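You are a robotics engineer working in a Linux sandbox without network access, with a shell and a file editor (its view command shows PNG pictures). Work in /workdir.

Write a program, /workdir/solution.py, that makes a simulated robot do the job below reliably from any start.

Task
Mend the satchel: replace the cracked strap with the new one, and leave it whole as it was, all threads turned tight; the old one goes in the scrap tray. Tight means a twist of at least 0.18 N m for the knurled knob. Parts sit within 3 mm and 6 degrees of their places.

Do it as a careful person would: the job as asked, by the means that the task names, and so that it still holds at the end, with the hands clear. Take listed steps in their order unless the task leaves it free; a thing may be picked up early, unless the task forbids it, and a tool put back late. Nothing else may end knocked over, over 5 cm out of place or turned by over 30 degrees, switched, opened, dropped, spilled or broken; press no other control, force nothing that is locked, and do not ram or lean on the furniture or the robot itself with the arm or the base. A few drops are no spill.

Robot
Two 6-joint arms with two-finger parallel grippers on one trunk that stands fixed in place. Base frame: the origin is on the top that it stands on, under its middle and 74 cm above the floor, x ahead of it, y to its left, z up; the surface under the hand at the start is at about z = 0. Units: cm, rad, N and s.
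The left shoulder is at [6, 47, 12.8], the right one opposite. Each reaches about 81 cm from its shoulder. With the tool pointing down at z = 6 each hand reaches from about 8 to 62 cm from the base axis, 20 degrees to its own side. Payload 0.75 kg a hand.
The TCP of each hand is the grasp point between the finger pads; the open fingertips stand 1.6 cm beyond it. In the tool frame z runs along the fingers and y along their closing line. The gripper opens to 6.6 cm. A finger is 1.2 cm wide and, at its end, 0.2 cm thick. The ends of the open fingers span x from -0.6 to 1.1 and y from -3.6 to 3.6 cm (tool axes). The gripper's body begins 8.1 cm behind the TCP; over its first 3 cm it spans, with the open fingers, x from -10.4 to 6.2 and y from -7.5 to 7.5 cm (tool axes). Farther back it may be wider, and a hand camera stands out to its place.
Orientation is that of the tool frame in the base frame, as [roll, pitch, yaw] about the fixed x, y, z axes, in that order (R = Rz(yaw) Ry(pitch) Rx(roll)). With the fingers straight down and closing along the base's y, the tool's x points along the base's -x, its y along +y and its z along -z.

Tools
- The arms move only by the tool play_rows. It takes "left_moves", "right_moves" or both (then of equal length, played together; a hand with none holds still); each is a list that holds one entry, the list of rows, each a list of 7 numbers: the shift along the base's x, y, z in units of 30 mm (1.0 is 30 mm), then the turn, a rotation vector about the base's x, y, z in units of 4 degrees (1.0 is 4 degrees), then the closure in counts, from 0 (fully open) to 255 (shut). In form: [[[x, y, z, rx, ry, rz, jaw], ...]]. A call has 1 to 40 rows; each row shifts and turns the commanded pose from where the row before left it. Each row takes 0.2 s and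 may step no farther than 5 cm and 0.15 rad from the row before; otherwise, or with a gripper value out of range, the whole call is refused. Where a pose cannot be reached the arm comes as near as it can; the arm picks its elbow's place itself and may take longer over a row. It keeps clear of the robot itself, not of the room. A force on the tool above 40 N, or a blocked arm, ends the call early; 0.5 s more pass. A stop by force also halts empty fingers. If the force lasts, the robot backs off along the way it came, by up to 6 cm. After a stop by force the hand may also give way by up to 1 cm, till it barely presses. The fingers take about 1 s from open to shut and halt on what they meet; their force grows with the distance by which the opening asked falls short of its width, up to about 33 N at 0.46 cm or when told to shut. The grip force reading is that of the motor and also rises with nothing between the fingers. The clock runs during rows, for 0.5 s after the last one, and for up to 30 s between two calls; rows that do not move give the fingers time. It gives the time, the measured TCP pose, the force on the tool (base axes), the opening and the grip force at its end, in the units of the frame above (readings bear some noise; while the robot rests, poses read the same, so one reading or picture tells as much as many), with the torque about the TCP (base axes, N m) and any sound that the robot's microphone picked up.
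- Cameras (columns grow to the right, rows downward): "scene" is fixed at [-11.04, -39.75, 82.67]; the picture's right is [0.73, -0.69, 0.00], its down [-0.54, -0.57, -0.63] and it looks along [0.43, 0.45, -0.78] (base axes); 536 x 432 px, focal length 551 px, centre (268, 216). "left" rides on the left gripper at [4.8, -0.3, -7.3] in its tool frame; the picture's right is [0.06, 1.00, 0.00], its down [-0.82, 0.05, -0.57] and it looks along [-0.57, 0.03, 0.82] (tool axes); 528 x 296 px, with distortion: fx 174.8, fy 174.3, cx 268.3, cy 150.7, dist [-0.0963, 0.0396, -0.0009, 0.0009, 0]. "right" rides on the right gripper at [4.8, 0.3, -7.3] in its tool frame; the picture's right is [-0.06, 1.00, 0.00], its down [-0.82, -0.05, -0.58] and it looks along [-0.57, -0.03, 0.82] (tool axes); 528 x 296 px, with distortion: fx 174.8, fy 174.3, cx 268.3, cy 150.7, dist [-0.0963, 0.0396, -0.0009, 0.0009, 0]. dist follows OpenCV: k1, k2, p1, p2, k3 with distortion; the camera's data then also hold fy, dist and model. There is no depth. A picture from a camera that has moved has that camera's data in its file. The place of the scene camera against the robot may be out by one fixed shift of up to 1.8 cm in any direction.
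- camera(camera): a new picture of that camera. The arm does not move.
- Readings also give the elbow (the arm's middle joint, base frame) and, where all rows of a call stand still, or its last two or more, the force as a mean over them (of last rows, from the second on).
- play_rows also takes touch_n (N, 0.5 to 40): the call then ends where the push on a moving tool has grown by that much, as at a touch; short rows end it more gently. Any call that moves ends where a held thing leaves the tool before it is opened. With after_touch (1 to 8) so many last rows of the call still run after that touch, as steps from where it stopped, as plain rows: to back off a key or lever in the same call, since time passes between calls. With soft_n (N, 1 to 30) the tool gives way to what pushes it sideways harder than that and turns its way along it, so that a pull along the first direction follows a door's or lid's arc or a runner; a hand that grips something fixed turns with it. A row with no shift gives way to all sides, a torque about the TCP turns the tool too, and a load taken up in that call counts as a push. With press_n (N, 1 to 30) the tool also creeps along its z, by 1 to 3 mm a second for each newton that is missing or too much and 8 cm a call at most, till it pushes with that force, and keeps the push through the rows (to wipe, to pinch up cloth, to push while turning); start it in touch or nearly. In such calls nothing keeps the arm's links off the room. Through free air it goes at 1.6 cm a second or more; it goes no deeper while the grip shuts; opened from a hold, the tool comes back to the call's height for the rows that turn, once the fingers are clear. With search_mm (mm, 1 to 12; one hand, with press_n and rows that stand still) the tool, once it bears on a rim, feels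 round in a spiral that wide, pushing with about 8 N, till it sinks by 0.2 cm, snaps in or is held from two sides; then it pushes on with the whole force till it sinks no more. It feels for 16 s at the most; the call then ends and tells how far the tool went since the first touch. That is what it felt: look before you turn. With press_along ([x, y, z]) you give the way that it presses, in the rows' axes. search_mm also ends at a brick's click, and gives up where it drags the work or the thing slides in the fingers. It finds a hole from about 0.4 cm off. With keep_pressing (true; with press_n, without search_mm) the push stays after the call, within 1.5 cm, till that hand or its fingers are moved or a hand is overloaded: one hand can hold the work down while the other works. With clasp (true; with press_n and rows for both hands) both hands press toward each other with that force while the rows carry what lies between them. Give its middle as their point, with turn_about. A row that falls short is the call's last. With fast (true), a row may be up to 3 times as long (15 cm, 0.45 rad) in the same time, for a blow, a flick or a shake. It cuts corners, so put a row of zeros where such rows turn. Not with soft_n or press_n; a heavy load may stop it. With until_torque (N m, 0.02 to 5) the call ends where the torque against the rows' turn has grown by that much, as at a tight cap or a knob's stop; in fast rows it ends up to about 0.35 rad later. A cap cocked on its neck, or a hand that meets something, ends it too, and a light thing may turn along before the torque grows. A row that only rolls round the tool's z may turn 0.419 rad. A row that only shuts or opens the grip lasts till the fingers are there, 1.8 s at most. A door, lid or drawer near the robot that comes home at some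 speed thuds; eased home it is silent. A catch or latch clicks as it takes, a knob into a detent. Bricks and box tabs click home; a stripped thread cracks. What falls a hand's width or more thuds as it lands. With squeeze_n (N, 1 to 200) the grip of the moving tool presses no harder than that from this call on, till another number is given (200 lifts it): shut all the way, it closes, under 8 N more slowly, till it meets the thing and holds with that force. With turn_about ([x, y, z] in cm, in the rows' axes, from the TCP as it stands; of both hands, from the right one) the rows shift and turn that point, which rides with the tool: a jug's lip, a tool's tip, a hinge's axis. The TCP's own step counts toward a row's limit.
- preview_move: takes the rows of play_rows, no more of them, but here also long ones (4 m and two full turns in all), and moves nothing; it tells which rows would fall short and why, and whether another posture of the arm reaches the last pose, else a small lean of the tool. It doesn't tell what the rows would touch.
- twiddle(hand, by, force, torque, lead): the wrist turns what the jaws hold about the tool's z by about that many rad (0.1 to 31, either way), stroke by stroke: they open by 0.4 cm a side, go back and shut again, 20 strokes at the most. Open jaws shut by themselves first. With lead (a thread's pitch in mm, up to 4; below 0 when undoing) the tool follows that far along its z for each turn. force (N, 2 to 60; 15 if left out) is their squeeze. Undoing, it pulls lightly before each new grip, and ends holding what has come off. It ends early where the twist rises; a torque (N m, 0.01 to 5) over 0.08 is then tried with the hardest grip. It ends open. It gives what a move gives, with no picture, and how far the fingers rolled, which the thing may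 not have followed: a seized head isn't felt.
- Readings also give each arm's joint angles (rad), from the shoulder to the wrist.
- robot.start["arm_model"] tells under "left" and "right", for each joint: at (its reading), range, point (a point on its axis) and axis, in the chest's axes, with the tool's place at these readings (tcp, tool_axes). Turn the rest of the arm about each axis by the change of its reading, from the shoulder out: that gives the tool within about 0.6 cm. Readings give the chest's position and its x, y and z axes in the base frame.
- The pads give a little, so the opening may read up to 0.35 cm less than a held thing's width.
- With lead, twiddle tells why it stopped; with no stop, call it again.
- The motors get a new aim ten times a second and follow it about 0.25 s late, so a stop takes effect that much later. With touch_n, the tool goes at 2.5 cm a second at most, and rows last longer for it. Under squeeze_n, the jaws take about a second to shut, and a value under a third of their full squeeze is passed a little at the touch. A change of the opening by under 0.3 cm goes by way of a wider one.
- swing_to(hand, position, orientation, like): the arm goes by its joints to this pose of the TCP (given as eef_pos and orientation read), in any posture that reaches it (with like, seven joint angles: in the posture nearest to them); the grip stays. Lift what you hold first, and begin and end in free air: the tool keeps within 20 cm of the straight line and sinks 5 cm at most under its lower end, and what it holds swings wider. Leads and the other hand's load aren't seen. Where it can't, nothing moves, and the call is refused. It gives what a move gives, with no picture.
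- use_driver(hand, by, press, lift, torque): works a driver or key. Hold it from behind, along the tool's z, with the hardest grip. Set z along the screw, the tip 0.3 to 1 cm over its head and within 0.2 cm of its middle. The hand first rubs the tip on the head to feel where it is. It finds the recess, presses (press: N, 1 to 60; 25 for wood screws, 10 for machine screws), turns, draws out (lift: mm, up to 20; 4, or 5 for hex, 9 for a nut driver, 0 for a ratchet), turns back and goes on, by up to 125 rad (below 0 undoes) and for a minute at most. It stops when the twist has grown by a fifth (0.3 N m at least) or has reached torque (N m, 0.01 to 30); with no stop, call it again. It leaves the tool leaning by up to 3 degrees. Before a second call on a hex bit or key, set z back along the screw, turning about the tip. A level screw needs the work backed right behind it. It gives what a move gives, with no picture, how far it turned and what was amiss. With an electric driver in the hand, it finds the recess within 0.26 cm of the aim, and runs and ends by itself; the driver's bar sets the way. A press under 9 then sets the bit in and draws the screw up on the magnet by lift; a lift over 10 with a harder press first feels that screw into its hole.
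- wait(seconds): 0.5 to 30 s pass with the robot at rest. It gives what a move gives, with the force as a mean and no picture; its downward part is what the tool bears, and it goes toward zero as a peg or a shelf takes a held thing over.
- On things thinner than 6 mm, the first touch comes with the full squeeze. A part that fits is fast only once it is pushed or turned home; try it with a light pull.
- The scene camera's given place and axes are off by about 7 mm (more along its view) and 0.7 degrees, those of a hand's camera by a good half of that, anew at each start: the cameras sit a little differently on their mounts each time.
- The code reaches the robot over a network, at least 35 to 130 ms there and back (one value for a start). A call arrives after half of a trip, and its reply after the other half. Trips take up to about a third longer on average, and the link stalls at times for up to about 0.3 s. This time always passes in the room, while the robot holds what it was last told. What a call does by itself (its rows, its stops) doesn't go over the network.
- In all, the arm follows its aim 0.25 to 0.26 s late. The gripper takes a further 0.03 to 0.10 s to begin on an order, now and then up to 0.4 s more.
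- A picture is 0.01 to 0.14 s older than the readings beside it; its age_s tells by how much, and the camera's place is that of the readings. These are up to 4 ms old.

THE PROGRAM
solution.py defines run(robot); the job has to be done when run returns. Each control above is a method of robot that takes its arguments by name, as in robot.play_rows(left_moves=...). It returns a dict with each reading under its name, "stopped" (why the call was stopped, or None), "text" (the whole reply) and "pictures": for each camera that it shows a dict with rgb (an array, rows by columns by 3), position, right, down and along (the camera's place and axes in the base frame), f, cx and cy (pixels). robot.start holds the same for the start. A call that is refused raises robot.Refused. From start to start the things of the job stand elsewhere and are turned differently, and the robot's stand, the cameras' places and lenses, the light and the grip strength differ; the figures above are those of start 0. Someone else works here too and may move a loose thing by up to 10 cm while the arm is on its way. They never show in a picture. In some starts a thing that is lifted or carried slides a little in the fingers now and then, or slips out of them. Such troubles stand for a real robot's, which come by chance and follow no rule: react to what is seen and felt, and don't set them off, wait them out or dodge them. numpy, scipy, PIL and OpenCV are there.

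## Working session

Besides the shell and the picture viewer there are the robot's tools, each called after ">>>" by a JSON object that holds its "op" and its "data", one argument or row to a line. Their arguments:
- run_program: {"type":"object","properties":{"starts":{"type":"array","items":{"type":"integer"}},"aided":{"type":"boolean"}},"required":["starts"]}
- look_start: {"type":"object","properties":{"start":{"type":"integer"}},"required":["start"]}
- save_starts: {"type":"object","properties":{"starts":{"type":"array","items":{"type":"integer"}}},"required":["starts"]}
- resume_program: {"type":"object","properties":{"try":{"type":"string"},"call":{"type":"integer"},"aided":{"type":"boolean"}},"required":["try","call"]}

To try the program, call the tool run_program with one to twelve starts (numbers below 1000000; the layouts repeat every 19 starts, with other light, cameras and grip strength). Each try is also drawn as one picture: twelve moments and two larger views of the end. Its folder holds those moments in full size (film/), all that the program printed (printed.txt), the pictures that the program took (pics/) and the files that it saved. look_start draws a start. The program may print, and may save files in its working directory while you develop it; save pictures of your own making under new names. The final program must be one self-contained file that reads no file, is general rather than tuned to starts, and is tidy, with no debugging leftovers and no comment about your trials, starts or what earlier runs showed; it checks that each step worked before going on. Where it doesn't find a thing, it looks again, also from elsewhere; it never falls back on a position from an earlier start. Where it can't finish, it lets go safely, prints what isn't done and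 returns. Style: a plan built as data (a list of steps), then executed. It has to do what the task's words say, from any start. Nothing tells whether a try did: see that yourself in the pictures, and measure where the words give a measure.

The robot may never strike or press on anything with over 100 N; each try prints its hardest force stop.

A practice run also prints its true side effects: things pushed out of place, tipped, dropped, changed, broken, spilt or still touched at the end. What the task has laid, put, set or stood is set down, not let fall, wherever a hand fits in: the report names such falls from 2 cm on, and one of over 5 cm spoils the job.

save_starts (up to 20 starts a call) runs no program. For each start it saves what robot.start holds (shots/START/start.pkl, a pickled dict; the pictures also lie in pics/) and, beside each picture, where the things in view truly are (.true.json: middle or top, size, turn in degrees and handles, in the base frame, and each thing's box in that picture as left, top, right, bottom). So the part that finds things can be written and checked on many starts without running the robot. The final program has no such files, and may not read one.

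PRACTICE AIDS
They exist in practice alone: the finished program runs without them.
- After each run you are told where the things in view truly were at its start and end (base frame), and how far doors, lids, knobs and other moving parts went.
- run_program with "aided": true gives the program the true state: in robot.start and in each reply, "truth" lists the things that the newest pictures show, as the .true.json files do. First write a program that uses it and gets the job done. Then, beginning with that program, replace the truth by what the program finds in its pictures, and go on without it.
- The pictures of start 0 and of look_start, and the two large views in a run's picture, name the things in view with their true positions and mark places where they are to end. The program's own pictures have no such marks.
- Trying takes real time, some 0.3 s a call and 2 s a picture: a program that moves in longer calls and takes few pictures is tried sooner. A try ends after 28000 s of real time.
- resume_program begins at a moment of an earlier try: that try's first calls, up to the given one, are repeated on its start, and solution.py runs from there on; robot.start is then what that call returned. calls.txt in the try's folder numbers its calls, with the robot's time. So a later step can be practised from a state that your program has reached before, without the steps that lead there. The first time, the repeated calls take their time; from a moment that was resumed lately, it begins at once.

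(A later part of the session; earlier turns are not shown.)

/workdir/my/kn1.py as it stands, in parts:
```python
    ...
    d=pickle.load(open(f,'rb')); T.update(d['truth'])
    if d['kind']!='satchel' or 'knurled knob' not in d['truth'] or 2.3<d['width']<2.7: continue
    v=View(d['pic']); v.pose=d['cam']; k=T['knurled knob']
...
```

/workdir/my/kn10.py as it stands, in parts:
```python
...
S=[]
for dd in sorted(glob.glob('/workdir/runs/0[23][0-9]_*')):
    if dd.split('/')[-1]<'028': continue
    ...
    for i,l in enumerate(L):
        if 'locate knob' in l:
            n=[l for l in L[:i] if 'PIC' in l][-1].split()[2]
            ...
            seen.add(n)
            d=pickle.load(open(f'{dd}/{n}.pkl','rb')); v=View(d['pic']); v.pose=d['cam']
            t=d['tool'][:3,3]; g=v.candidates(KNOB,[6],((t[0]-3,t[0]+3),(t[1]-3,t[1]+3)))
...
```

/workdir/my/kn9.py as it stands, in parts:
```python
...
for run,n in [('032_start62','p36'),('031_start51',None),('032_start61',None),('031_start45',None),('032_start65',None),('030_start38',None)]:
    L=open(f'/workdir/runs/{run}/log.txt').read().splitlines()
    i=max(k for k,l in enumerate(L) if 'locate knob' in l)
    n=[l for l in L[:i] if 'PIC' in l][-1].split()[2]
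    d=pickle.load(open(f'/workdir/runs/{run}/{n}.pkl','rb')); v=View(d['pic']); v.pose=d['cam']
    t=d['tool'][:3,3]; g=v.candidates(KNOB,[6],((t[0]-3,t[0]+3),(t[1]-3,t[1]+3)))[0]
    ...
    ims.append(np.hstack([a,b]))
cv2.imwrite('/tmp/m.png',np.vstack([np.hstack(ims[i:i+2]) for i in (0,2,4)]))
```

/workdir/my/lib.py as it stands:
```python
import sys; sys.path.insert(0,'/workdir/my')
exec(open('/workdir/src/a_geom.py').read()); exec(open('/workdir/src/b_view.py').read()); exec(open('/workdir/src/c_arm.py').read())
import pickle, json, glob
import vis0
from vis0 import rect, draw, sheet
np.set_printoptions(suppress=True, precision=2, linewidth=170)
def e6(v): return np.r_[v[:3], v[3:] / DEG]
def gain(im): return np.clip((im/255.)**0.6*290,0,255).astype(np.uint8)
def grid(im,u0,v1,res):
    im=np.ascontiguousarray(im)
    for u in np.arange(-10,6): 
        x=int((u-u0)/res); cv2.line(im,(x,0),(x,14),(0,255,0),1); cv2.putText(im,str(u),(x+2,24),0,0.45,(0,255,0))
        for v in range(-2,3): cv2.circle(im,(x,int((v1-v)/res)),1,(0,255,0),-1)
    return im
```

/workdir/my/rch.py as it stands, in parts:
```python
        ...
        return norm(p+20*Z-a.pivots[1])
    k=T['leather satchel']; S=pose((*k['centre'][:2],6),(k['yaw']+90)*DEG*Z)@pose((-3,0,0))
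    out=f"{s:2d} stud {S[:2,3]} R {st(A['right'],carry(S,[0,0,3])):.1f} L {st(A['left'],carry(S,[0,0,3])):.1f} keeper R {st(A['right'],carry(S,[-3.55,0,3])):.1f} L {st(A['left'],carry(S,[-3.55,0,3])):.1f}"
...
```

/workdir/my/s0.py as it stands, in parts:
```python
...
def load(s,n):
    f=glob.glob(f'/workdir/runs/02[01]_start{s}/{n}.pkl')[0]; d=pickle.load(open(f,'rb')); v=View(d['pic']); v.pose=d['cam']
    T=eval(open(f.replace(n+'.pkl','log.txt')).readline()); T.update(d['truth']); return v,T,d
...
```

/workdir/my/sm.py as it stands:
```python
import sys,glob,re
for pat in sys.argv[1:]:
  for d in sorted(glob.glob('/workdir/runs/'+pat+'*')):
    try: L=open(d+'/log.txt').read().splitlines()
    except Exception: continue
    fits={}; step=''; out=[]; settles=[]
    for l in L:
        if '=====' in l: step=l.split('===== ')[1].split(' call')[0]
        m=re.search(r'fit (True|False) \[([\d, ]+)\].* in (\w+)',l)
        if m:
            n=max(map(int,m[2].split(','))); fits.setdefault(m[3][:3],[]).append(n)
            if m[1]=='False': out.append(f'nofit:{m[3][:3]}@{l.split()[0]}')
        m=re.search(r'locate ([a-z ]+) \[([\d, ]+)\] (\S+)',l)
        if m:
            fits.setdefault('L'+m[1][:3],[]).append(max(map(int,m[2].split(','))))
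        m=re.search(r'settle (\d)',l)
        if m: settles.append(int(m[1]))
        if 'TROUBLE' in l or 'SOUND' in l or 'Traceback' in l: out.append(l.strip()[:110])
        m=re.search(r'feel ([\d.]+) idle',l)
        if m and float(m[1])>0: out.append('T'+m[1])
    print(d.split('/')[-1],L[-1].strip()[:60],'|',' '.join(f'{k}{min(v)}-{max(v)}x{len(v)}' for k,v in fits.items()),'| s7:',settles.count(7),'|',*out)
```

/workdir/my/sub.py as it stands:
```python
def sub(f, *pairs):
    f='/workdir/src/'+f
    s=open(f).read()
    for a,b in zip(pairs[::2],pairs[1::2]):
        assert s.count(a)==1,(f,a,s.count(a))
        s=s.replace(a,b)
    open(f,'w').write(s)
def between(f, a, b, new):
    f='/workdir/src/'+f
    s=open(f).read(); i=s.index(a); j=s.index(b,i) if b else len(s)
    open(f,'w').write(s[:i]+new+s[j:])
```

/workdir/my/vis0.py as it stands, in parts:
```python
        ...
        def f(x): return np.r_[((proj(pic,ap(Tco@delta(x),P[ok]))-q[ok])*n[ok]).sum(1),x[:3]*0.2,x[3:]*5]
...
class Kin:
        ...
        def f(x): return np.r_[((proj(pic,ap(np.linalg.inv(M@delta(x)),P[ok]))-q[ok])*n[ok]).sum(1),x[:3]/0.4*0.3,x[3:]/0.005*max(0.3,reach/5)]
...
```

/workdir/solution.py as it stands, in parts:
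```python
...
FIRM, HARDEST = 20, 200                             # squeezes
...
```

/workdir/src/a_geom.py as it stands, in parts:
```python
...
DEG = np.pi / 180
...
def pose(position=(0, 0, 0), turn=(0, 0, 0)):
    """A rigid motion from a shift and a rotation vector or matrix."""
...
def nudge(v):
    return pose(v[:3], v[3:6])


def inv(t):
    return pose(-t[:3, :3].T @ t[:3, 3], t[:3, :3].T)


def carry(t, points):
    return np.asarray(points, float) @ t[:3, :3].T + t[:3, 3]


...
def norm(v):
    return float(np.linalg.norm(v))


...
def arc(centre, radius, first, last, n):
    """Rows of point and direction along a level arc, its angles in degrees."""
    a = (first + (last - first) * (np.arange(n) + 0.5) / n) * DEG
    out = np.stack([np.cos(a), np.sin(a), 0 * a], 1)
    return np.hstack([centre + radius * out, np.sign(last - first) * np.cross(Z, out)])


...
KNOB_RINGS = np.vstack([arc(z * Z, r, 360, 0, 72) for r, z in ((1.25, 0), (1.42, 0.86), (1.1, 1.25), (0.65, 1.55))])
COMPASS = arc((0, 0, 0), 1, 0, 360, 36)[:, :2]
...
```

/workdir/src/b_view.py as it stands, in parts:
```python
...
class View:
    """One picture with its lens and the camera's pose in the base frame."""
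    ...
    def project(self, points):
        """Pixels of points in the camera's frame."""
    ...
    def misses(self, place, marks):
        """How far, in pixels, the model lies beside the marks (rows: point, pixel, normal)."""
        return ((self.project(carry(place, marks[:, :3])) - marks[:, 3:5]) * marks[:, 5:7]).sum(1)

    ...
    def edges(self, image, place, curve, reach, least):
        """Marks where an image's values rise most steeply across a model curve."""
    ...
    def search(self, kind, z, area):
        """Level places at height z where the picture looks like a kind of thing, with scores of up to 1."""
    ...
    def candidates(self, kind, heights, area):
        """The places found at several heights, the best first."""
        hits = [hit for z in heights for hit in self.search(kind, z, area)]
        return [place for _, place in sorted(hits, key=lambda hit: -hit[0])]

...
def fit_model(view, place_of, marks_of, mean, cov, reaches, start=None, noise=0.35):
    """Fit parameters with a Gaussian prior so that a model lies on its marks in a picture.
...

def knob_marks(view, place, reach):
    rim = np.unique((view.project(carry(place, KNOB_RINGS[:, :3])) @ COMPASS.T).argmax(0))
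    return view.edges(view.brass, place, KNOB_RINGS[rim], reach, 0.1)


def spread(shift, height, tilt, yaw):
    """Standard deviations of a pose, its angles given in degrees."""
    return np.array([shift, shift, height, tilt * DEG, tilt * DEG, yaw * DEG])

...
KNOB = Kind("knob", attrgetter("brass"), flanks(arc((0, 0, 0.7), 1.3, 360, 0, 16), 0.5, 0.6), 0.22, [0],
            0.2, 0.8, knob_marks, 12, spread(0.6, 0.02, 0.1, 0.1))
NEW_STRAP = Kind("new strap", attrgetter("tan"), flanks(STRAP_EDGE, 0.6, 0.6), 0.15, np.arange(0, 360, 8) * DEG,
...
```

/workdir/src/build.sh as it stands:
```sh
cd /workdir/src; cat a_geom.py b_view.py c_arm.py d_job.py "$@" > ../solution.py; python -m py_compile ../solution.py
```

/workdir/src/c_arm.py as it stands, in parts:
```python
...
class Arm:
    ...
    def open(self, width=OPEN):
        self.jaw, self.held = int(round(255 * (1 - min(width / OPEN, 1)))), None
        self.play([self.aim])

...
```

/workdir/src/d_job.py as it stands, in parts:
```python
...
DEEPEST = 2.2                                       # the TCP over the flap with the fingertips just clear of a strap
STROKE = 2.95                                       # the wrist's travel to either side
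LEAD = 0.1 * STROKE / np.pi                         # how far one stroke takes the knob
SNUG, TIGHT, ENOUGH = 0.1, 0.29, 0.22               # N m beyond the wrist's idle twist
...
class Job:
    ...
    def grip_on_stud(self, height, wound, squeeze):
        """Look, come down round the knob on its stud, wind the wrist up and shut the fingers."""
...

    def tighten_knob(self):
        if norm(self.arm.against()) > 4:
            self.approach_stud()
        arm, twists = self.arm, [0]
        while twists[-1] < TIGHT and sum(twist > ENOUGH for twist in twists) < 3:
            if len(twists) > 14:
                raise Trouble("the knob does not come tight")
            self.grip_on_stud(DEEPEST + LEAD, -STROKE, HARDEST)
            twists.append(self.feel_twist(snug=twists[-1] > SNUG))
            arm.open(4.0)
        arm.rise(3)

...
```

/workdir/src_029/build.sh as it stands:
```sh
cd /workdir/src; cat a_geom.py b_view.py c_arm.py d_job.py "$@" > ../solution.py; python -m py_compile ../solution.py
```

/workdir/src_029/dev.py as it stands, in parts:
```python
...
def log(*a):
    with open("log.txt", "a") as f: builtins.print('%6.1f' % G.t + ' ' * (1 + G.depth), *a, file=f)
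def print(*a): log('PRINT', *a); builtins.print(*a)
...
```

```bash
cd /workdir; grep -B2 "locate knob" runs/034_start70/log.txt | cut -c1-120; cat > my/kn11.py <<'E'
from lib import *
ims=[]
for run in ['034_start70','033_start70','033_start69']:
  L=open(f'/workdir/runs/{run}/log.txt').read().splitlines()
  for i,l in enumerate(L):
    if 'locate knob' not in l or max(eval(l[l.index('['):l.index(']')+1]))>17: continue
    n=[l for l in L[:i] if 'PIC' in l][-1].split()[2]
    d=pickle.load(open(f'/workdir/runs/{run}/{n}.pkl','rb')); v=View(d['pic']); v.pose=d['cam']
    t=d['tool'][:3,3]; g=v.candidates(KNOB,[6],((t[0]-3,t[0]+3),(t[1]-3,t[1]+3)))[0]
    base=inv(v.pose)@g
    x,_,m=fit_model(v,lambda u:base@nudge(u),KNOB.marks,np.zeros(6),np.diag(KNOB.sd**2),(5,3,3,2))
    P=base@nudge(x); allm=knob_marks(v,P,2)
    c=v.project(carry(P,[[0,0,.7]]))[0].astype(int); k=4
    crop=lambda im:cv2.resize(im[c[1]-38:c[1]+38,c[0]-40:c[0]+40],None,fx=k,fy=k,interpolation=cv2.INTER_CUBIC)
    a=crop(np.ascontiguousarray(d['pic']['rgb'][...,::-1])); b=crop(np.repeat(np.clip(v.brass*300+40,0,255).astype(np.uint8)[...,None],3,2))
    rim=np.unique((v.project(carry(P, KNOB_RINGS[:, :3])) @ COMPASS.T).argmax(0))
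    for im in (a,b):
        for p in v.project(carry(P,KNOB_RINGS[rim,:3])): cv2.circle(im,tuple(((p-c+[40.5,38.5])*k).astype(int)),2,(255,0,0),-1)
        for p in allm[:,3:5]: cv2.circle(im,tuple(((p-c+[40.5,38.5])*k).astype(int)),2,(0,255,0),-1)
    print(run,n,len(rim),len(allm),len(m))
    ims.append(np.hstack([a,b]))
ims=(ims+[ims[0]*0]*4)[:4]
cv2.imwrite('/tmp/m.png',np.vstack([np.hstack(ims[i:i+2]) for i in (0,2)]))
E
cd my; python kn11.py
```

```text
 277.7  search knob 6.0 [(1.0, 29.0, -4.4, 0.0)]
 277.7  search knob 0 [(0.82, 33.6, -28.2, 0.0)]
 277.7  locate knob [18, 16] [-0.04 -0.15 -0.02 -0.    0.01  0.  ]
--
 411.6  search knob 6.0 [(1.0, 28.6, -4.4, 0.0)]
 411.6  search knob 0 []
 411.6  locate knob [19, 18] [ 0.29 -0.12 -0.01  0.    0.   -0.  ]
 415.2  PIC p36
 415.2  locate knob [9, 9] None
--
 425.1  search knob 6.0 [(1.0, 28.6, -4.4, 0.0), (1.0, 29.0, -4.4, 0.0)]
 425.1  search knob 0 []
 425.1  locate knob [18, 19] [ 0.33 -0.08 -0.02  0.    0.01 -0.  ]
 429.1  PIC p40
 429.1  locate knob [11, 12] [-0.18 -0.08 -0.    0.01  0.   -0.  ]
034_start70 p36 36 14 10
034_start70 p40 36 17 12
033_start70 p18 36 28 16
033_start70 p35 36 28 14
033_start70 p36 36 22 14
033_start69 p36 36 28 16
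```

View /tmp/m.png

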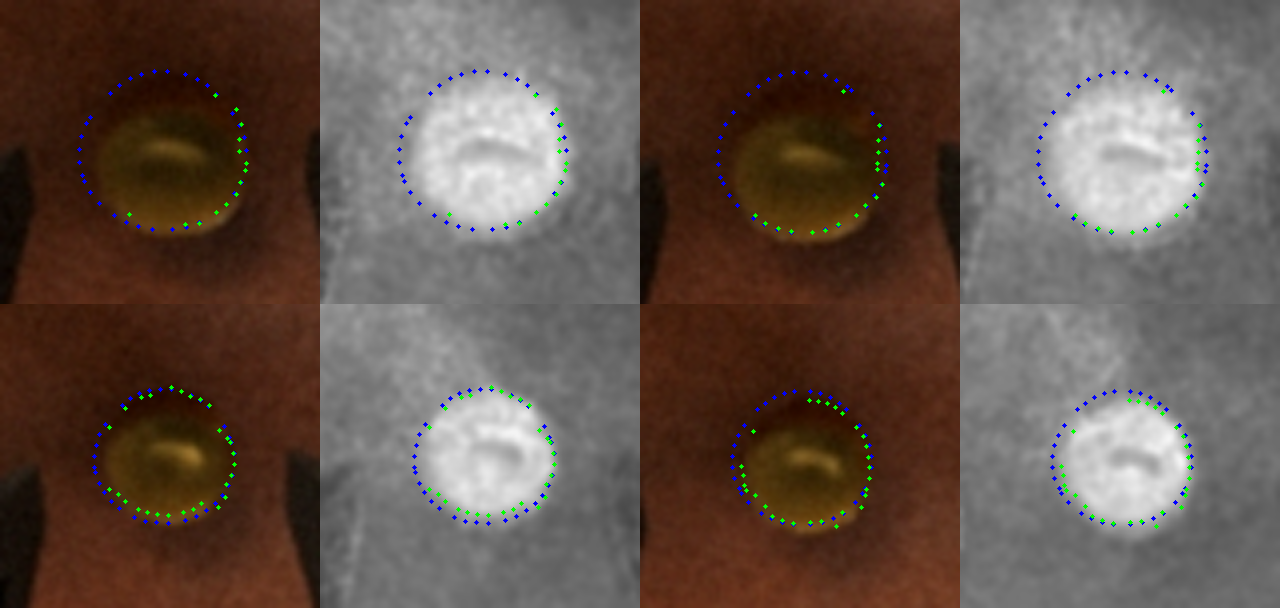

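```bash
cd /workdir; cat > my/kn12.py <<'E'
from lib import *
S=[]
for dd in sorted(glob.glob('/workdir/runs/0[23][0-9]_*')):
    if dd.split('/')[-1]<'028': continue
    try: L=open(dd+'/log.txt').read().splitlines()
    except Exception: continue
    seen=set(); T={}
    for i,l in enumerate(L):
        if 'PIC' in l:
            n=l.split()[2]; d=pickle.load(open(f'{dd}/{n}.pkl','rb')); T.update(d['truth'])
        if 'locate knob' in l and n not in seen:
            seen.add(n)
            v=View(d['pic']); v.pose=d['cam']
            t=d['tool'][:3,3]; g=v.candidates(KNOB,[6],((t[0]-3,t[0]+3),(t[1]-3,t[1]+3)))
            k=T['leather satchel']; St=pose((*k['centre'][:2],6),(k['yaw']+90)*DEG*Z)@pose((-3,0,0))
            tr=carry(inv(St),T['knurled knob']['centre']) if 'knurled knob' in d['truth'] else np.full(3,np.nan)
            if g: S.append((v,g[0],t[2]<10.5,d['place'],tr,dd[-11:]+n))
print(len(S), sum(np.isfinite(s[4][0]) for s in S))
def score(rings,extra,least,clip):
    R=np.vstack([arc((0,0,z),r,360,0,72) for r,z in rings])
    def mk(view,place,reach):
        rim=np.unique((view.project(carry(place,R[:,:3]))@COMPASS.T).argmax(0))
        m=view.edges(view.brass,place,R[rim],reach+extra,least)
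        if clip and len(m): m[:,3:5]+=np.clip(np.median(view.misses(place,m)),-clip,clip)*m[:,5:7]
        return m
    out=[];E=[]
    for v,g,close,pl,tr,nm in S:
        base=inv(v.pose)@g
        x,_,m=max([fit_model(v,lambda u:base@nudge(u),mk,np.zeros(6),np.diag(KNOB.sd**2),r) for r in ((5,3,3,2),(14,8,5,3,3,2))],key=lambda f:len(f[2]))
        out.append(len(m)); E.append((carry(inv(pl),(g@nudge(x))[:3,3])-tr)[:2])
    out=np.array(out); c=np.array([s[2] for s in S]); E=np.array(E)
    print(rings[:2],extra,least,clip,'| close',np.sort(out[c])[:3],out[c].mean().round(1),np.nanmean(E[c],0),np.nanstd(E[c],0),'| far',np.sort(out[~c])[:3],out[~c].mean().round(1),np.nanmean(E[~c],0),np.nanstd(E[~c],0),flush=True)
A=((1.2, 0), (1.3, 0.86), (0.93, 1.25), (0.45, 1.55)); B=((1.25, 0), (1.42, 0.86), (1.1, 1.25), (0.65, 1.55)); C=((1.2, 0), (1.36, 0.86), (1.02, 1.25), (0.55, 1.55))
score(A,0,.1,0); score(B,0,.1,0)
for r in (A,B,C):
    for extra,least in ((2,.1),(2,.05),(3,.05),(0,.05)): score(r,extra,least,2.5)
E
cd my; time python kn12.py 2>&1 | grep -v Warn
```

```text
140 140
((1.2, 0), (1.3, 0.86)) 0 0.1 0 | close [13 13 14] 21.2 [-0.03 -0.01] [0.07 0.07] | far [15 15 16] 22.6 [-0.04 -0.03] [0.09 0.09]
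((1.25, 0), (1.42, 0.86)) 0 0.1 0 | close [11 12 15] 22.5 [ 0.05 -0.04] [0.08 0.05] | far [16 18 18] 25.8 [ 0.04 -0.07] [0.08 0.08]
((1.2, 0), (1.3, 0.86)) 2 0.1 2.5 | close [14 15 17] 24.7 [ 0.06 -0.02] [0.09 0.05] | far [19 21 21] 27.4 [ 0.05 -0.06] [0.1  0.08]
((1.2, 0), (1.3, 0.86)) 2 0.05 2.5 | close [17 17 19] 26.5 [ 0.05 -0.02] [0.09 0.06] | far [18 20 20] 28.0 [ 0.05 -0.06] [0.1  0.08]
((1.2, 0), (1.3, 0.86)) 3 0.05 2.5 | close [17 17 19] 26.3 [ 0.05 -0.02] [0.09 0.06] | far [18 20 20] 28.0 [ 0.05 -0.06] [0.1  0.08]
((1.2, 0), (1.3, 0.86)) 0 0.05 2.5 | close [20 20 21] 28.9 [ 0.03 -0.02] [0.11 0.06] | far [18 20 20] 28.8 [ 0.04 -0.06] [0.11 0.08]
((1.25, 0), (1.42, 0.86)) 2 0.1 2.5 | close [13 15 16] 23.5 [ 0.02 -0.03] [0.1  0.05] | far [19 20 20] 27.5 [-0.   -0.06] [0.1  0.08]
((1.25, 0), (1.42, 0.86)) 2 0.05 2.5 | close [19 19 19] 25.9 [ 0.01 -0.02] [0.1  0.05] | far [18 20 20] 28.2 [-0.01 -0.06] [0.1  0.08]
((1.25, 0), (1.42, 0.86)) 3 0.05 2.5 | close [19 19 20] 25.9 [ 0.01 -0.02] [0.1  0.05] | far [18 20 20] 28.2 [-0.01 -0.06] [0.1  0.08]
((1.25, 0), (1.42, 0.86)) 0 0.05 2.5 | close [23 23 23] 29.2 [ 0.02 -0.02] [0.11 0.05] | far [20 22 23] 30.2 [ 0.01 -0.06] [0.11 0.08]
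((1.2, 0), (1.36, 0.86)) 2 0.1 2.5 | close [13 14 15] 23.8 [ 0.02 -0.02] [0.09 0.05] | far [18 18 20] 27.5 [ 0.   -0.06] [0.1  0.08]
((1.2, 0), (1.36, 0.86)) 2 0.05 2.5 | close [19 19 20] 26.3 [ 0.01 -0.02] [0.1  0.05] | far [19 20 21] 28.2 [-0.   -0.06] [0.1  0.08]
((1.2, 0), (1.36, 0.86)) 3 0.05 2.5 | close [19 19 20] 26.3 [ 0.01 -0.02] [0.1  0.05] | far [19 20 21] 28.2 [-0.   -0.06] [0.1  0.08]
((1.2, 0), (1.36, 0.86)) 0 0.05 2.5 | close [20 22 22] 29.2 [ 0.   -0.02] [0.11 0.05] | far [20 21 22] 29.4 [-0.   -0.06] [0.11 0.08]
real	0m40.347s
user	0m33.988s
sys	0m1.346s
```

```bash
cd /workdir; python - <<'E'
exec(open('/workdir/my/sub.py').read())
sub('b_view.py','''def knob_marks(view, place, reach):
    rim = np.unique((view.project(carry(place, KNOB_RINGS[:, :3])) @ COMPASS.T).argmax(0))
    return view.edges(view.brass, place, KNOB_RINGS[rim], reach, 0.1)
''','''def knob_marks(view, place, reach):
    """Marks on the knob's outline, less what light and blur add to it all round."""
    rim = np.unique((view.project(carry(place, KNOB_RINGS[:, :3])) @ COMPASS.T).argmax(0))
    marks = view.edges(view.brass, place, KNOB_RINGS[rim], reach, 0.05)
    if len(marks):
        marks[:, 3:5] += np.clip(np.median(view.misses(place, marks)), -2.5, 2.5) * marks[:, 5:7]
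    return marks
''','knob_marks, 12,','knob_marks, 17,')
E
cat > my/kn13.py <<'E'
from lib import *
rows=[]; true=[]
for dd in sorted(glob.glob('/workdir/runs/03[0-9]_*'))[::2]:
    T={}
    for f in sorted(glob.glob(dd+'/p*.pkl'))[:40]:
        d=pickle.load(open(f,'rb')); T.update(d['truth'])
        if d['side']!='right' or 'knurled knob' not in T or d['tool'][2,3]<11: continue
        v=View(d['pic']); v.pose=d['cam']; k=np.array(T['knurled knob']['centre'])
        for z in (6,0):
            for s,g in sorted(v.search(KNOB,z,((8,52),(-46,46))),key=lambda h:-h[0])[:3]:
                eye=v.pose[:3,3]; p=eye+(g[:3,3]+.7*Z-eye)*(eye[2]-k[2])/(eye[2]-z-.7)
                base=inv(v.pose)@g
                m=max(len(fit_model(v,lambda u:base@nudge(u),KNOB.marks,np.zeros(6),np.diag(KNOB.sd**2),r)[2]) for r in ((5,3,3,2),(14,8,5,3,3,2)))
                (true if norm((p-k)[:2])<3 else rows).append((round(float(s),2),m,z,f[-19:],g[:2,3]))
print(len(true),len(rows))
print('true z6',np.percentile([r[0] for r in true if r[2]==6],[0,5,25,50]),np.percentile([r[1] for r in true if r[2]==6],[0,5,25,50]))
print('false',np.percentile([r[0] for r in rows],[50,75,95,100]),np.percentile([r[1] for r in rows],[50,75,95,100]))
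for r in sorted(rows,key=lambda r:-r[1])[:12]: print(r)
E
cd my; time python kn13.py
```

```text
287 61
true z6 [0.82 0.97 1.   1.  ] [16.   24.85 31.   34.  ]
false [0.83 0.85 0.93 0.99] [19. 21. 25. 36.]
(0.99, 36, 0, '030_start38/p27.pkl', array([28.8,  0.6]))
(0.82, 28, 6, '031_start45/p01.pkl', array([ 42.4, -27.4]))
(0.86, 25, 6, '030_start38/p27.pkl', array([26.6, -1. ]))
(0.84, 25, 0, '032_start63/p06.pkl', array([ 30.8, -31.2]))
(0.84, 24, 6, '030_start38/p28.pkl', array([19.2, -8.8]))
(0.82, 24, 0, '032_start59/p05.pkl', array([ 31.6, -18.8]))
(0.8, 24, 0, '032_start61/p07.pkl', array([ 38.4, -34.6]))
(0.8, 23, 6, '030_start38/p34.pkl', array([33. , -1.8]))
(0.8, 23, 6, '033_start71/p29.pkl', array([21.4, -4. ]))
(0.83, 22, 0, '032_start59/p34.pkl', array([21.4, -2.2]))
(0.86, 22, 0, '032_start61/p25.pkl', array([ 37.2, -34.6]))
(0.81, 22, 0, '032_start67/p38.pkl', array([18. , -4.6]))
real	0m13.103s
user	0m12.336s
sys	0m1.056s
```

```bash
cd /workdir; cat > my/kn14.py <<'E'
from lib import *
import collections
G=collections.defaultdict(list); F=[]
K=KNOB._replace(least=0.5)
for dd in sorted(glob.glob('/workdir/runs/03[0-9]_*')):
    T={}
    for f in sorted(glob.glob(dd+'/p*.pkl')):
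        d=pickle.load(open(f,'rb')); T.update(d['truth'])
        if d['side']!='right' or 'knurled knob' not in d['truth'] or d['tool'][2,3]<10.4 or d['kind']!='satchel' or d['held'] is not None: continue
        v=View(d['pic']); v.pose=d['cam']; k=np.array(T['knurled knob']['centre'])
        on='flap' if k[2]<7 else 'stud-new' if T.get('new strap',{'centre':[0,0,0]})['centre'][2]>6 else 'stud-old'
        H=sorted(v.search(K,6,((8,52),(-46,46))),key=lambda h:-h[0])
        t=[s for s,g in H if norm(g[:2,3]-k[:2])<2.6]; fl=[s for s,g in H if norm(g[:2,3]-k[:2])>=2.6]
        G[on].append(t[0] if t else 0); F.append(fl[0] if fl else 0)
for k,x in G.items(): print(k,len(x),np.percentile(x,[0,5,10,25,50]))
print('false',np.percentile(F,[50,75,90,95,99,100]))
E
cd my; time python kn14.py
```

```text
stud-old 111 [1. 1. 1. 1. 1.]
flap 187 [0.   0.   0.   0.59 0.89]
stud-new 38 [0.89 0.9  0.92 0.93 0.94]
false [0.68 0.75 0.79 0.82 0.87 0.97]
real	0m7.255s
user	0m6.440s
sys	0m1.144s
```

```bash
cd /workdir; python - <<'E'
exec(open('/workdir/my/sub.py').read())
sub('b_view.py','0.2, 0.8, knob_marks','0.2, 0.86, knob_marks')
sub('d_job.py','''    def tighten_knob(self):
''','''    def tighten_knob(self):
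        """Screw the knob home; the fingers hold better at some angles, so each grip on a snug knob takes another."""
''',
'''            self.grip_on_stud(DEEPEST + LEAD, -STROKE, HARDEST)
''','''            self.grip_on_stud(DEEPEST + LEAD, 0.13 * sum(twist > SNUG for twist in twists) - STROKE, HARDEST)
''')
E
cd src; sh build.sh; awk 'length>120{print FILENAME": "FNR": "length}' ../solution.py; grep -c "log(" ../solution.py
```

```text
7
```

>>> {"op": "run_program", "data": {
  "starts": [100,101,102,103,104,105,106,107,108,109]
}}

```text
start 100: the program ran to its end; ended at 889 s after 573 calls; force stops 0; side effects: none; picture: runs/035_start100/film.png
truly, at the start (base frame, cm): leather satchel middle [29.7, -1.2, 3.6], turned -86.0 degrees; new strap middle [22.3, -29.0, 1.4], turned 18.0 degrees; knurled knob middle [26.7, -1.4, 7.2], turned -86.0 degrees; cracked strap middle [24.1, -1.6, 6.6], turned -86.0 degrees; scrap tray top [20.7, 24.0, 0.4], turned -91.0 degrees; strap rest middle [29.1, -27.1, 0.9], turned -73.0 degrees; leaflet middle [53.9, -5.2, 13.3], turned -90.0 degrees; scrap tray middle [20.7, 24.0, 1.3], turned -91.0 degrees
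truly, at the end (base frame, cm): leather satchel middle [29.3, -1.8, 3.6], turned -86.0 degrees; new strap middle [23.7, -2.2, 6.6], turned -86.0 degrees; knurled knob middle [26.3, -2.0, 7.2], turned -136.0 degrees; cracked strap middle [20.8, 23.7, 1.0], turned -91.0 degrees; scrap tray top [20.7, 24.0, 0.4], turned -91.0 degrees; strap rest middle [29.1, -27.1, 0.9], turned -73.0 degrees; scrap tray middle [20.7, 24.0, 1.3], turned -91.0 degrees; leaflet middle [53.9, -5.2, 13.3], turned -90.0 degrees; leaflet middle [29.9, 65.5, 13.3], turned -90.0 degrees
Could not bring the new strap to the satchel: stopped in row 7 (right hand): the held thing left the tool; the commanded pose is now the measured one.
Could not pick up the new strap: stopped in row 7 (right hand): the held thing left the tool; the commanded pose is now the measured one.
The satchel is mended.

start 101: the program ran to its end; ended at 811 s after 535 calls; force stops 0; side effects: none; picture: runs/035_start101/film.png
truly, at the start (base frame, cm): leather satchel middle [29.8, 0.8, 3.6], turned -104.0 degrees; new strap middle [28.6, -26.5, 1.7], turned -15.0 degrees; knurled knob middle [26.9, 1.5, 7.2], turned -104.0 degrees; cracked strap middle [24.3, 2.1, 6.6], turned -104.0 degrees; scrap tray top [35.5, 28.9, 0.4], turned -88.0 degrees; strap rest middle [34.8, -21.9, 0.9], turned -94.0 degrees; scrap tray middle [35.5, 28.9, 1.3], turned -88.0 degrees; leaflet middle [61.8, 2.5, 13.3], turned -96.0 degrees
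truly, at the end (base frame, cm): leather satchel middle [29.5, -0.1, 3.6], turned -104.0 degrees; new strap middle [24.0, 1.3, 6.6], turned -104.0 degrees; knurled knob middle [26.6, 0.7, 7.2], turned -153.0 degrees; cracked strap middle [35.8, 28.3, 1.0], turned -88.0 degrees; scrap tray top [35.5, 28.9, 0.4], turned -88.0 degrees; scrap tray middle [35.5, 28.9, 1.3], turned -88.0 degrees; strap rest middle [34.8, -21.9, 0.9], turned -94.0 degrees; leaflet middle [61.8, 2.5, 13.3], turned -96.0 degrees; leaflet middle [39.9, 70.5, 13.3], turned -90.0 degrees
The satchel is mended.

start 102: the program ran to its end; ended at 806 s after 548 calls; force stops 0; side effects: none; picture: runs/035_start102/film.png
truly, at the start (base frame, cm): leather satchel middle [28.9, -6.9, 3.6], turned -95.0 degrees; new strap middle [43.6, -29.5, 1.7], turned -46.0 degrees; knurled knob middle [25.9, -6.6, 7.2], turned -95.0 degrees; cracked strap middle [23.3, -6.4, 6.6], turned -95.0 degrees; scrap tray top [26.9, 21.8, 0.4], turned -87.0 degrees; strap rest middle [36.7, -31.5, 0.9], turned -78.0 degrees; scrap tray middle [26.9, 21.8, 1.3], turned -87.0 degrees; leaflet middle [63.5, -14.3, 13.3], turned -95.0 degrees
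truly, at the end (base frame, cm): leather satchel middle [28.6, -7.6, 3.6], turned -95.0 degrees; new strap middle [22.9, -7.1, 6.6], turned -95.0 degrees; knurled knob middle [25.6, -7.4, 7.2], turned -145.0 degrees; cracked strap middle [27.2, 21.2, 1.0], turned -87.0 degrees; scrap tray top [26.9, 21.8, 0.4], turned -87.0 degrees; strap rest middle [36.7, -31.5, 0.9], turned -78.0 degrees; scrap tray middle [26.9, 21.8, 1.3], turned -87.0 degrees; leaflet middle [63.5, -14.3, 13.3], turned -95.0 degrees; leaflet middle [39.9, 65.5, 13.3], turned -90.0 degrees; type holder middle [16.0, 65.5, 1.2], turned -90.0 degrees
Could not take off the cracked strap: the fingers shut at 0.56 cm, not at 3.5 cm.
The satchel is mended.

start 103: the program ran to its end; ended at 828 s after 547 calls; force stops 0; side effects: none; picture: runs/035_start103/film.png
truly, at the start (base frame, cm): leather satchel middle [33.6, -7.6, 3.6], turned -90.0 degrees; new strap middle [39.6, -34.0, 1.4], turned 91.0 degrees; knurled knob middle [30.6, -7.6, 7.2], turned -90.0 degrees; cracked strap middle [28.0, -7.6, 6.6], turned -90.0 degrees; strap rest middle [37.8, -37.6, 0.9], turned -99.0 degrees; scrap tray middle [38.9, 15.0, 1.3], turned -88.0 degrees; leaflet middle [59.8, -18.8, 13.3], turned -85.0 degrees
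truly, at the end (base frame, cm): leather satchel middle [33.2, -7.9, 3.6], turned -89.0 degrees; new strap middle [27.5, -7.9, 6.6], turned -90.0 degrees; knurled knob middle [30.2, -8.0, 7.2], turned -133.0 degrees; cracked strap middle [39.1, 14.8, 1.0], turned -88.0 degrees; scrap tray top [38.9, 15.0, 0.4], turned -88.0 degrees; strap rest middle [37.8, -37.6, 0.9], turned -99.0 degrees; scrap tray middle [38.9, 15.0, 1.3], turned -88.0 degrees; leaflet middle [59.8, -18.8, 13.3], turned -85.0 degrees; leaflet middle [39.9, 60.5, 13.3], turned -90.0 degrees; type holder middle [16.0, 60.5, 1.2], turned -90.0 degrees
The satchel is mended.

start 104: the program ran to its end; ended at 815 s after 540 calls; force stops 0; side effects: none; picture: runs/035_start104/film.png
truly, at the start (base frame, cm): leather satchel middle [26.2, -3.7, 3.6], turned -107.0 degrees; new strap middle [14.4, -23.9, 1.1], turned 96.0 degrees; knurled knob middle [23.3, -2.8, 7.2], turned -107.0 degrees; cracked strap middle [20.8, -2.0, 6.6], turned -107.0 degrees; scrap tray top [27.9, 21.5, 0.4], turned -90.0 degrees; scrap tray middle [27.9, 21.5, 1.3], turned -90.0 degrees; leaflet middle [53.9, -2.4, 13.3], turned -89.0 degrees; strap rest middle [17.7, -28.7, 0.9], turned -83.0 degrees
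truly, at the end (base frame, cm): leather satchel middle [25.8, -4.2, 3.6], turned -107.0 degrees; new strap middle [20.4, -2.5, 6.6], turned -107.0 degrees; knurled knob middle [22.9, -3.3, 7.2], turned -178.0 degrees; cracked strap middle [27.9, 21.4, 1.0], turned -89.0 degrees; scrap tray top [27.9, 21.5, 0.4], turned -90.0 degrees; scrap tray middle [27.9, 21.5, 1.3], turned -90.0 degrees; strap rest middle [17.7, -28.7, 0.9], turned -83.0 degrees; leaflet middle [53.9, -2.4, 13.3], turned -89.0 degrees; leaflet middle [29.9, 65.5, 13.3], turned -90.0 degrees
Could not pick up the new strap: the new strap has moved.
The satchel is mended.

start 105: the program ran to its end; ended at 826 s after 550 calls; force stops 0; side effects: none; picture: runs/035_start105/film.png
truly, at the start (base frame, cm): leather satchel middle [23.6, -4.6, 3.6], turned -72.0 degrees; new strap middle [22.6, -38.0, 0.6], turned 65.0 degrees; knurled knob middle [20.7, -5.5, 7.2], turned -72.0 degrees; cracked strap middle [18.2, -6.3, 6.6], turned -72.0 degrees; scrap tray top [21.0, 23.5, 0.4], turned -124.0 degrees; leaflet middle [53.8, 6.2, 13.3], turned -90.0 degrees; strap rest middle [17.1, -30.2, 0.9], turned -72.0 degrees; scrap tray middle [21.0, 23.5, 1.3], turned -124.0 degrees
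truly, at the end (base frame, cm): leather satchel middle [22.8, -5.4, 3.6], turned -72.0 degrees; new strap middle [17.4, -7.1, 6.6], turned -72.0 degrees; knurled knob middle [19.9, -6.3, 7.2], turned -100.0 degrees; cracked strap middle [21.4, 23.1, 1.0], turned -124.0 degrees; scrap tray top [21.0, 23.5, 0.4], turned -124.0 degrees; scrap tray middle [21.0, 23.5, 1.3], turned -124.0 degrees; strap rest middle [17.1, -30.2, 0.9], turned -72.0 degrees; leaflet middle [53.8, 6.2, 13.3], turned -90.0 degrees; leaflet middle [29.9, 65.5, 13.3], turned -90.0 degrees
Could not fit the new strap: row 1 steps farther than a row can; nothing moved.
The satchel is mended.

start 106: the program ran to its end; ended at 818 s after 524 calls; force stops 0; side effects: none; picture: runs/035_start106/film.png
truly, at the start (base frame, cm): leather satchel middle [22.7, -1.9, 3.6], turned -93.0 degrees; new strap middle [28.7, -34.8, 1.0], turned -151.0 degrees; knurled knob middle [19.7, -1.8, 7.2], turned -93.0 degrees; cracked strap middle [17.0, -1.7, 6.6], turned -93.0 degrees; scrap tray top [21.4, 28.0, 0.4], turned -102.0 degrees; strap rest middle [25.4, -26.2, 0.9], turned -83.0 degrees; leaflet middle [51.7, 10.9, 13.3], turned -90.0 degrees; scrap tray middle [21.4, 28.0, 1.3], turned -102.0 degrees
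truly, at the end (base frame, cm): leather satchel middle [22.6, -2.7, 3.6], turned -92.0 degrees; new strap middle [16.9, -2.5, 6.6], turned -92.0 degrees; knurled knob middle [19.6, -2.6, 7.2], turned -156.0 degrees; cracked strap middle [21.7, 27.9, 1.0], turned -102.0 degrees; scrap tray top [21.4, 28.0, 0.4], turned -102.0 degrees; strap rest middle [25.4, -26.2, 0.9], turned -83.0 degrees; scrap tray middle [21.4, 28.0, 1.3], turned -102.0 degrees; leaflet middle [51.7, 10.9, 13.3], turned -90.0 degrees; leaflet middle [29.9, 70.5, 13.3], turned -90.0 degrees
The satchel is mended.

start 107: the program ran to its end; ended at 880 s after 602 calls; force stops 0; side effects: none; picture: runs/035_start107/film.png
truly, at the start (base frame, cm): leather satchel middle [22.7, -0.7, 3.6], turned -115.0 degrees; new strap middle [19.9, -33.9, 1.1], turned 128.0 degrees; knurled knob middle [20.0, 0.6, 7.2], turned -115.0 degrees; cracked strap middle [17.6, 1.7, 6.6], turned -115.0 degrees; scrap tray top [38.1, 27.1, 0.4], turned -62.0 degrees; strap rest middle [23.8, -26.2, 0.9], turned -114.0 degrees; scrap tray middle [38.1, 27.1, 1.3], turned -62.0 degrees; leaflet middle [55.9, -9.0, 13.3], turned -82.0 degrees
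truly, at the end (base frame, cm): leather satchel middle [22.5, -1.6, 3.6], turned -114.0 degrees; new strap middle [17.4, 0.7, 6.6], turned -113.0 degrees; knurled knob middle [19.8, -0.4, 7.2], turned 170.0 degrees; cracked strap middle [38.4, 26.9, 1.0], turned -62.0 degrees; scrap tray top [38.1, 27.1, 0.4], turned -62.0 degrees; scrap tray middle [38.1, 27.1, 1.3], turned -62.0 degrees; strap rest middle [23.8, -26.2, 0.9], turned -114.0 degrees; leaflet middle [55.9, -9.0, 13.3], turned -82.0 degrees; leaflet middle [34.9, 70.5, 13.3], turned -90.0 degrees
Could not take off the cracked strap: stopped in row 7 (left hand): the held thing left the tool; the commanded pose is now the measured one.
Could not pick up the new strap: stopped in row 7 (right hand): the held thing left the tool; the commanded pose is now the measured one.
The satchel is mended.

start 108: the program ran to its end; ended at 824 s after 522 calls; force stops 0; side effects: none; picture: runs/035_start108/film.png
truly, at the start (base frame, cm): leather satchel middle [26.5, 1.6, 3.6], turned -71.0 degrees; new strap middle [32.4, -28.2, 1.0], turned 158.0 degrees; knurled knob middle [23.7, 0.6, 7.2], turned -71.0 degrees; cracked strap middle [21.2, -0.3, 6.6], turned -71.0 degrees; scrap tray top [32.3, 27.8, 0.4], turned -67.0 degrees; scrap tray middle [32.3, 27.8, 1.3], turned -67.0 degrees; strap rest middle [23.4, -24.3, 0.9], turned -100.0 degrees; leaflet middle [63.0, -3.9, 13.3], turned -90.0 degrees
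truly, at the end (base frame, cm): leather satchel middle [25.6, 0.5, 3.6], turned -70.0 degrees; new strap middle [20.2, -1.4, 6.6], turned -70.0 degrees; knurled knob middle [22.7, -0.5, 7.2], turned -101.0 degrees; cracked strap middle [32.3, 27.8, 1.0], turned -67.0 degrees; scrap tray top [32.3, 27.8, 0.4], turned -67.0 degrees; scrap tray middle [32.3, 27.8, 1.3], turned -67.0 degrees; strap rest middle [23.4, -24.3, 0.9], turned -100.0 degrees; leaflet middle [63.0, -3.9, 13.3], turned -90.0 degrees; leaflet middle [39.9, 70.5, 13.3], turned -90.0 degrees
The satchel is mended.

start 109: the program ran to its end; ended at 820 s after 534 calls; force stops 0; side effects: none; picture: runs/035_start109/film.png
truly, at the start (base frame, cm): leather satchel middle [24.2, -0.8, 3.6], turned -75.0 degrees; new strap middle [36.5, -32.4, 0.6], turned -76.0 degrees; knurled knob middle [21.3, -1.6, 7.2], turned -75.0 degrees; cracked strap middle [18.8, -2.3, 6.6], turned -75.0 degrees; scrap tray top [43.4, 27.5, 0.4], turned -75.0 degrees; strap rest middle [38.2, -25.5, 0.9], turned -85.0 degrees; scrap tray middle [43.4, 27.5, 1.3], turned -75.0 degrees; leaflet middle [60.7, -5.4, 13.3], turned -84.0 degrees
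truly, at the end (base frame, cm): leather satchel middle [23.8, -1.7, 3.6], turned -74.0 degrees; new strap middle [18.3, -3.1, 6.6], turned -74.0 degrees; knurled knob middle [20.9, -2.5, 7.2], turned -124.0 degrees; cracked strap middle [43.6, 27.4, 1.0], turned -75.0 degrees; scrap tray top [43.4, 27.5, 0.4], turned -75.0 degrees; strap rest middle [38.2, -25.5, 0.9], turned -85.0 degrees; scrap tray middle [43.4, 27.5, 1.3], turned -75.0 degrees; leaflet middle [60.7, -5.4, 13.3], turned -84.0 degrees; leaflet middle [39.9, 70.5, 13.3], turned -90.0 degrees
Could not set the knob aside: stopped in row 3 (right hand): the held thing left the tool; the commanded pose is now the measured one.
The satchel is mended.
```

```bash
cd /workdir; cp solution.py solution_035.py; rm -rf src_035; cp -r src src_035; grep -n "farther\|efus" runs/035_start105/calls.txt | cut -c1-200 | head; cd src; sh build.sh dev.py
```

```text
(no output)
```

>>> {"op": "run_program", "data": {
  "starts": [102,105],
  "aided": true
}}

```text
start 102: the program ran to its end; ended at 744 s after 505 calls; force stops 0; side effects: none; picture: runs/036_start102/film.png
truly, at the start (base frame, cm): leather satchel middle [28.9, -6.9, 3.6], turned -95.0 degrees; new strap middle [43.6, -29.5, 1.7], turned -46.0 degrees; knurled knob middle [25.9, -6.6, 7.2], turned -95.0 degrees; cracked strap middle [23.3, -6.4, 6.6], turned -95.0 degrees; scrap tray top [26.9, 21.8, 0.4], turned -87.0 degrees; strap rest middle [36.7, -31.5, 0.9], turned -78.0 degrees; scrap tray middle [26.9, 21.8, 1.3], turned -87.0 degrees; leaflet middle [63.5, -14.3, 13.3], turned -95.0 degrees
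truly, at the end (base frame, cm): leather satchel middle [28.5, -7.6, 3.6], turned -95.0 degrees; new strap middle [22.9, -7.1, 6.6], turned -95.0 degrees; knurled knob middle [25.5, -7.3, 7.2], turned -143.0 degrees; cracked strap middle [27.0, 21.5, 1.0], turned -87.0 degrees; scrap tray top [26.9, 21.8, 0.4], turned -87.0 degrees; strap rest middle [36.7, -31.5, 0.9], turned -78.0 degrees; scrap tray middle [26.9, 21.8, 1.3], turned -87.0 degrees; leaflet middle [63.5, -14.3, 13.3], turned -95.0 degrees; leaflet middle [39.9, 65.5, 13.3], turned -90.0 degrees; type holder middle [16.0, 65.5, 1.2], turned -90.0 degrees
The satchel is mended.

start 105: the program ran to its end; ended at 901 s after 600 calls; force stops 0; side effects: none; picture: runs/036_start105/film.png
truly, at the start (base frame, cm): leather satchel middle [23.6, -4.6, 3.6], turned -72.0 degrees; new strap middle [22.6, -38.0, 0.6], turned 65.0 degrees; knurled knob middle [20.7, -5.5, 7.2], turned -72.0 degrees; cracked strap middle [18.2, -6.3, 6.6], turned -72.0 degrees; scrap tray top [21.0, 23.5, 0.4], turned -124.0 degrees; leaflet middle [53.8, 6.2, 13.3], turned -90.0 degrees; strap rest middle [17.1, -30.2, 0.9], turned -72.0 degrees; scrap tray middle [21.0, 23.5, 1.3], turned -124.0 degrees
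truly, at the end (base frame, cm): leather satchel middle [23.4, -5.0, 3.6], turned -72.0 degrees; new strap middle [18.0, -6.7, 6.6], turned -72.0 degrees; knurled knob middle [20.5, -5.9, 7.2], turned -100.0 degrees; cracked strap middle [21.4, 23.3, 1.0], turned -123.0 degrees; scrap tray top [21.0, 23.5, 0.4], turned -124.0 degrees; scrap tray middle [21.0, 23.5, 1.3], turned -124.0 degrees; strap rest middle [17.1, -30.2, 0.9], turned -72.0 degrees; leaflet middle [53.8, 6.2, 13.3], turned -90.0 degrees; leaflet middle [29.9, 65.5, 13.3], turned -90.0 degrees
Could not bring the cracked strap to the scrap tray: stopped in row 11 (left hand): the held thing left the tool; the commanded pose is now the measured one.
Could not pick up the new strap: stopped in row 7 (right hand): the held thing left the tool; the commanded pose is now the measured one.
The satchel is mended.
```

```bash
cd /workdir; python my/sm.py 036 | cut -c1-300; cut -c1-200 runs/036_start102/log.txt | awk '/take off the cracked/{f=1} /bring the cracked/{f=0} f' | grep -v "search\|PIC"; echo;  cut -c1-200 runs/036_start105/log.txt | awk '/bring the new/{f=1} /pick up the knob/{f=0} f' | grep -v "search\|PIC"
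```

```text
036_start102 743.9  PRINT The satchel is mended. | scr38-51x3 sat70-114x33 Lkno27-30x3 Lcra63-63x1 new49-50x3 Lnew52-54x4 | s7: 0 | T0.29
036_start105 901.4  PRINT The satchel is mended. | scr35-49x3 sat70-116x33 Lkno27-33x3 cra55-63x3 Lcra67-67x1 new51-54x6 Lnew51-54x4 | s7: 6 | 305.6  TROUBLE stopped in row 11 (left hand): the held thing left the tool; the commanded pose is now the meas 398.6  TROUBLE stopped in row 7 (right hand): 
 251.9  ===== take off the cracked strap call 118
 257.7  fit True [95, 96, 96, 96] place [25.42 -7.17  5.99 -0.01  0.   -4.61] l in satch [-1.85  1.29 12.27 -8.95 -2.98  0.7 ] F [-2.6  5.4 -1.9] tw -0.06 w 6.6
 259.7  fit True [109, 109, 109, 109] place [25.39 -7.13  5.99 -0.   -0.01 -5.  ] l in satch [-1.96  0.09  6.02 -3.34 -1.52  0.17] F [-1.6  5.8 -0.7] tw -0.01 w 6.6
 259.7  fit True [111] place [25.39 -7.12  5.99  0.   -0.01 -4.95] l in satch [-1.95  0.06  6.02 -3.41 -1.56  0.18] F [-1.6  5.8 -0.7] tw -0.01 w 6.6
 262.5  fit True [108] place [25.37 -7.1   5.99 -0.   -0.01 -4.5 ] l in satch [-3.66  0.09  4.58 -1.58 -0.6  -0.17] F [ 0.   1.9 -1.4] tw -0.04 w 4.4
 266.8  settle 2 [ -2  7 -15] [-6 -4 -1] [-0.   -0.15 -0.  ]
 274.6  sink True 0.21/1 0.40/0 0.65/0 0.63/0 0.89/0 1.13/1 1.12/1 1.15/1 l in satch [-3.64 -0.12  2.44 -0.57 -0.3   0.09] F [ 2.1 -4.7  0.6] tw -0.03 w 4.4
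 276.6  grip (3.5,) l in satch [-3.61 -0.08  2.35 -0.49 -0.37  0.1 ] F [ 1.1 -2.6  0. ] tw -0.02 w 3.6 18.2
 278.8  rise 1.8 1.81 l in satch [-3.66 -0.09  4.17 -0.4  -0.23  0.1 ] F [-1.9  5.6 -1.1] tw -0.02 w 3.6

 443.7  ===== bring the new strap to the satchel call 252
 457.7  fit True [81, 81, 81, 81] place [20.6  -5.63  6.   -0.06  0.03 17.81] r in satch [-2.09  0.45  7.03  0.05 -0.02 -0.91] F [-1.3 -3.2 -1.8] tw 0.06 w 3.6
 457.7  ===== fit the new strap call 256
 459.3  fit True [103] place [20.61 -5.62  6.   -0.06  0.04 17.87] r in satch [-3.55  0.11  4.35 -0.13 -0.09 -0.07] F [ 1.2  3.  -1.3] tw 0.03 w 3.6
 459.3  locate new strap [54, 54] [-0.05  0.01  0.06  1.08  0.46  0.15]
 460.6  fit True [105] place [20.63 -5.64  6.   -0.06  0.04 17.89] r in satch [-3.48  0.01  3.53 -0.95 -0.22 -0.04] F [-0.2  0.4  0.4] tw 0.05 w 3.6
 460.6  locate new strap [54, 54] [ 0.    0.    0.    0.39 -0.01 -0.01]
 472.6  settle 6 [-2 7 -7] [-14 -22 -21] [ 9 23 9] [ 4 -23 -10] [-5 19 16] [0 5 8] [-0.08  0.15 -0.3 ]
 482.3  sink True 0.21/1 0.37/1 0.63/0 0.76/1 0.96/2 1.19/1 1.41/1 1.55/5 1.65/3 1.67/9 r in satch [-3.46  0.1   1.61 -1.45 -0.37 -0.28] F [ 0.1 -2.3  9.2] tw 0.03 w 3.6
 486.0  rise 2.5 2.47 r in satch [-3.47  0.12  4.09 -1.17 -0.52 -0.33] F [-1.1  0.3 -2. ] tw 0.02 w 5.0
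 487.1  fit True [116] place [20.63 -5.64  6.   -0.06  0.04 17.95] r in satch [-3.05 -0.04  5.07 -0.08  0.19 -0.34] F [-0.2  0.6 -1.2] tw -0.05 w 5.0
 487.1  locate new strap [54, 54] [-0.05  0.06 -0.04 -0.93 -1.25 -0.01]
```

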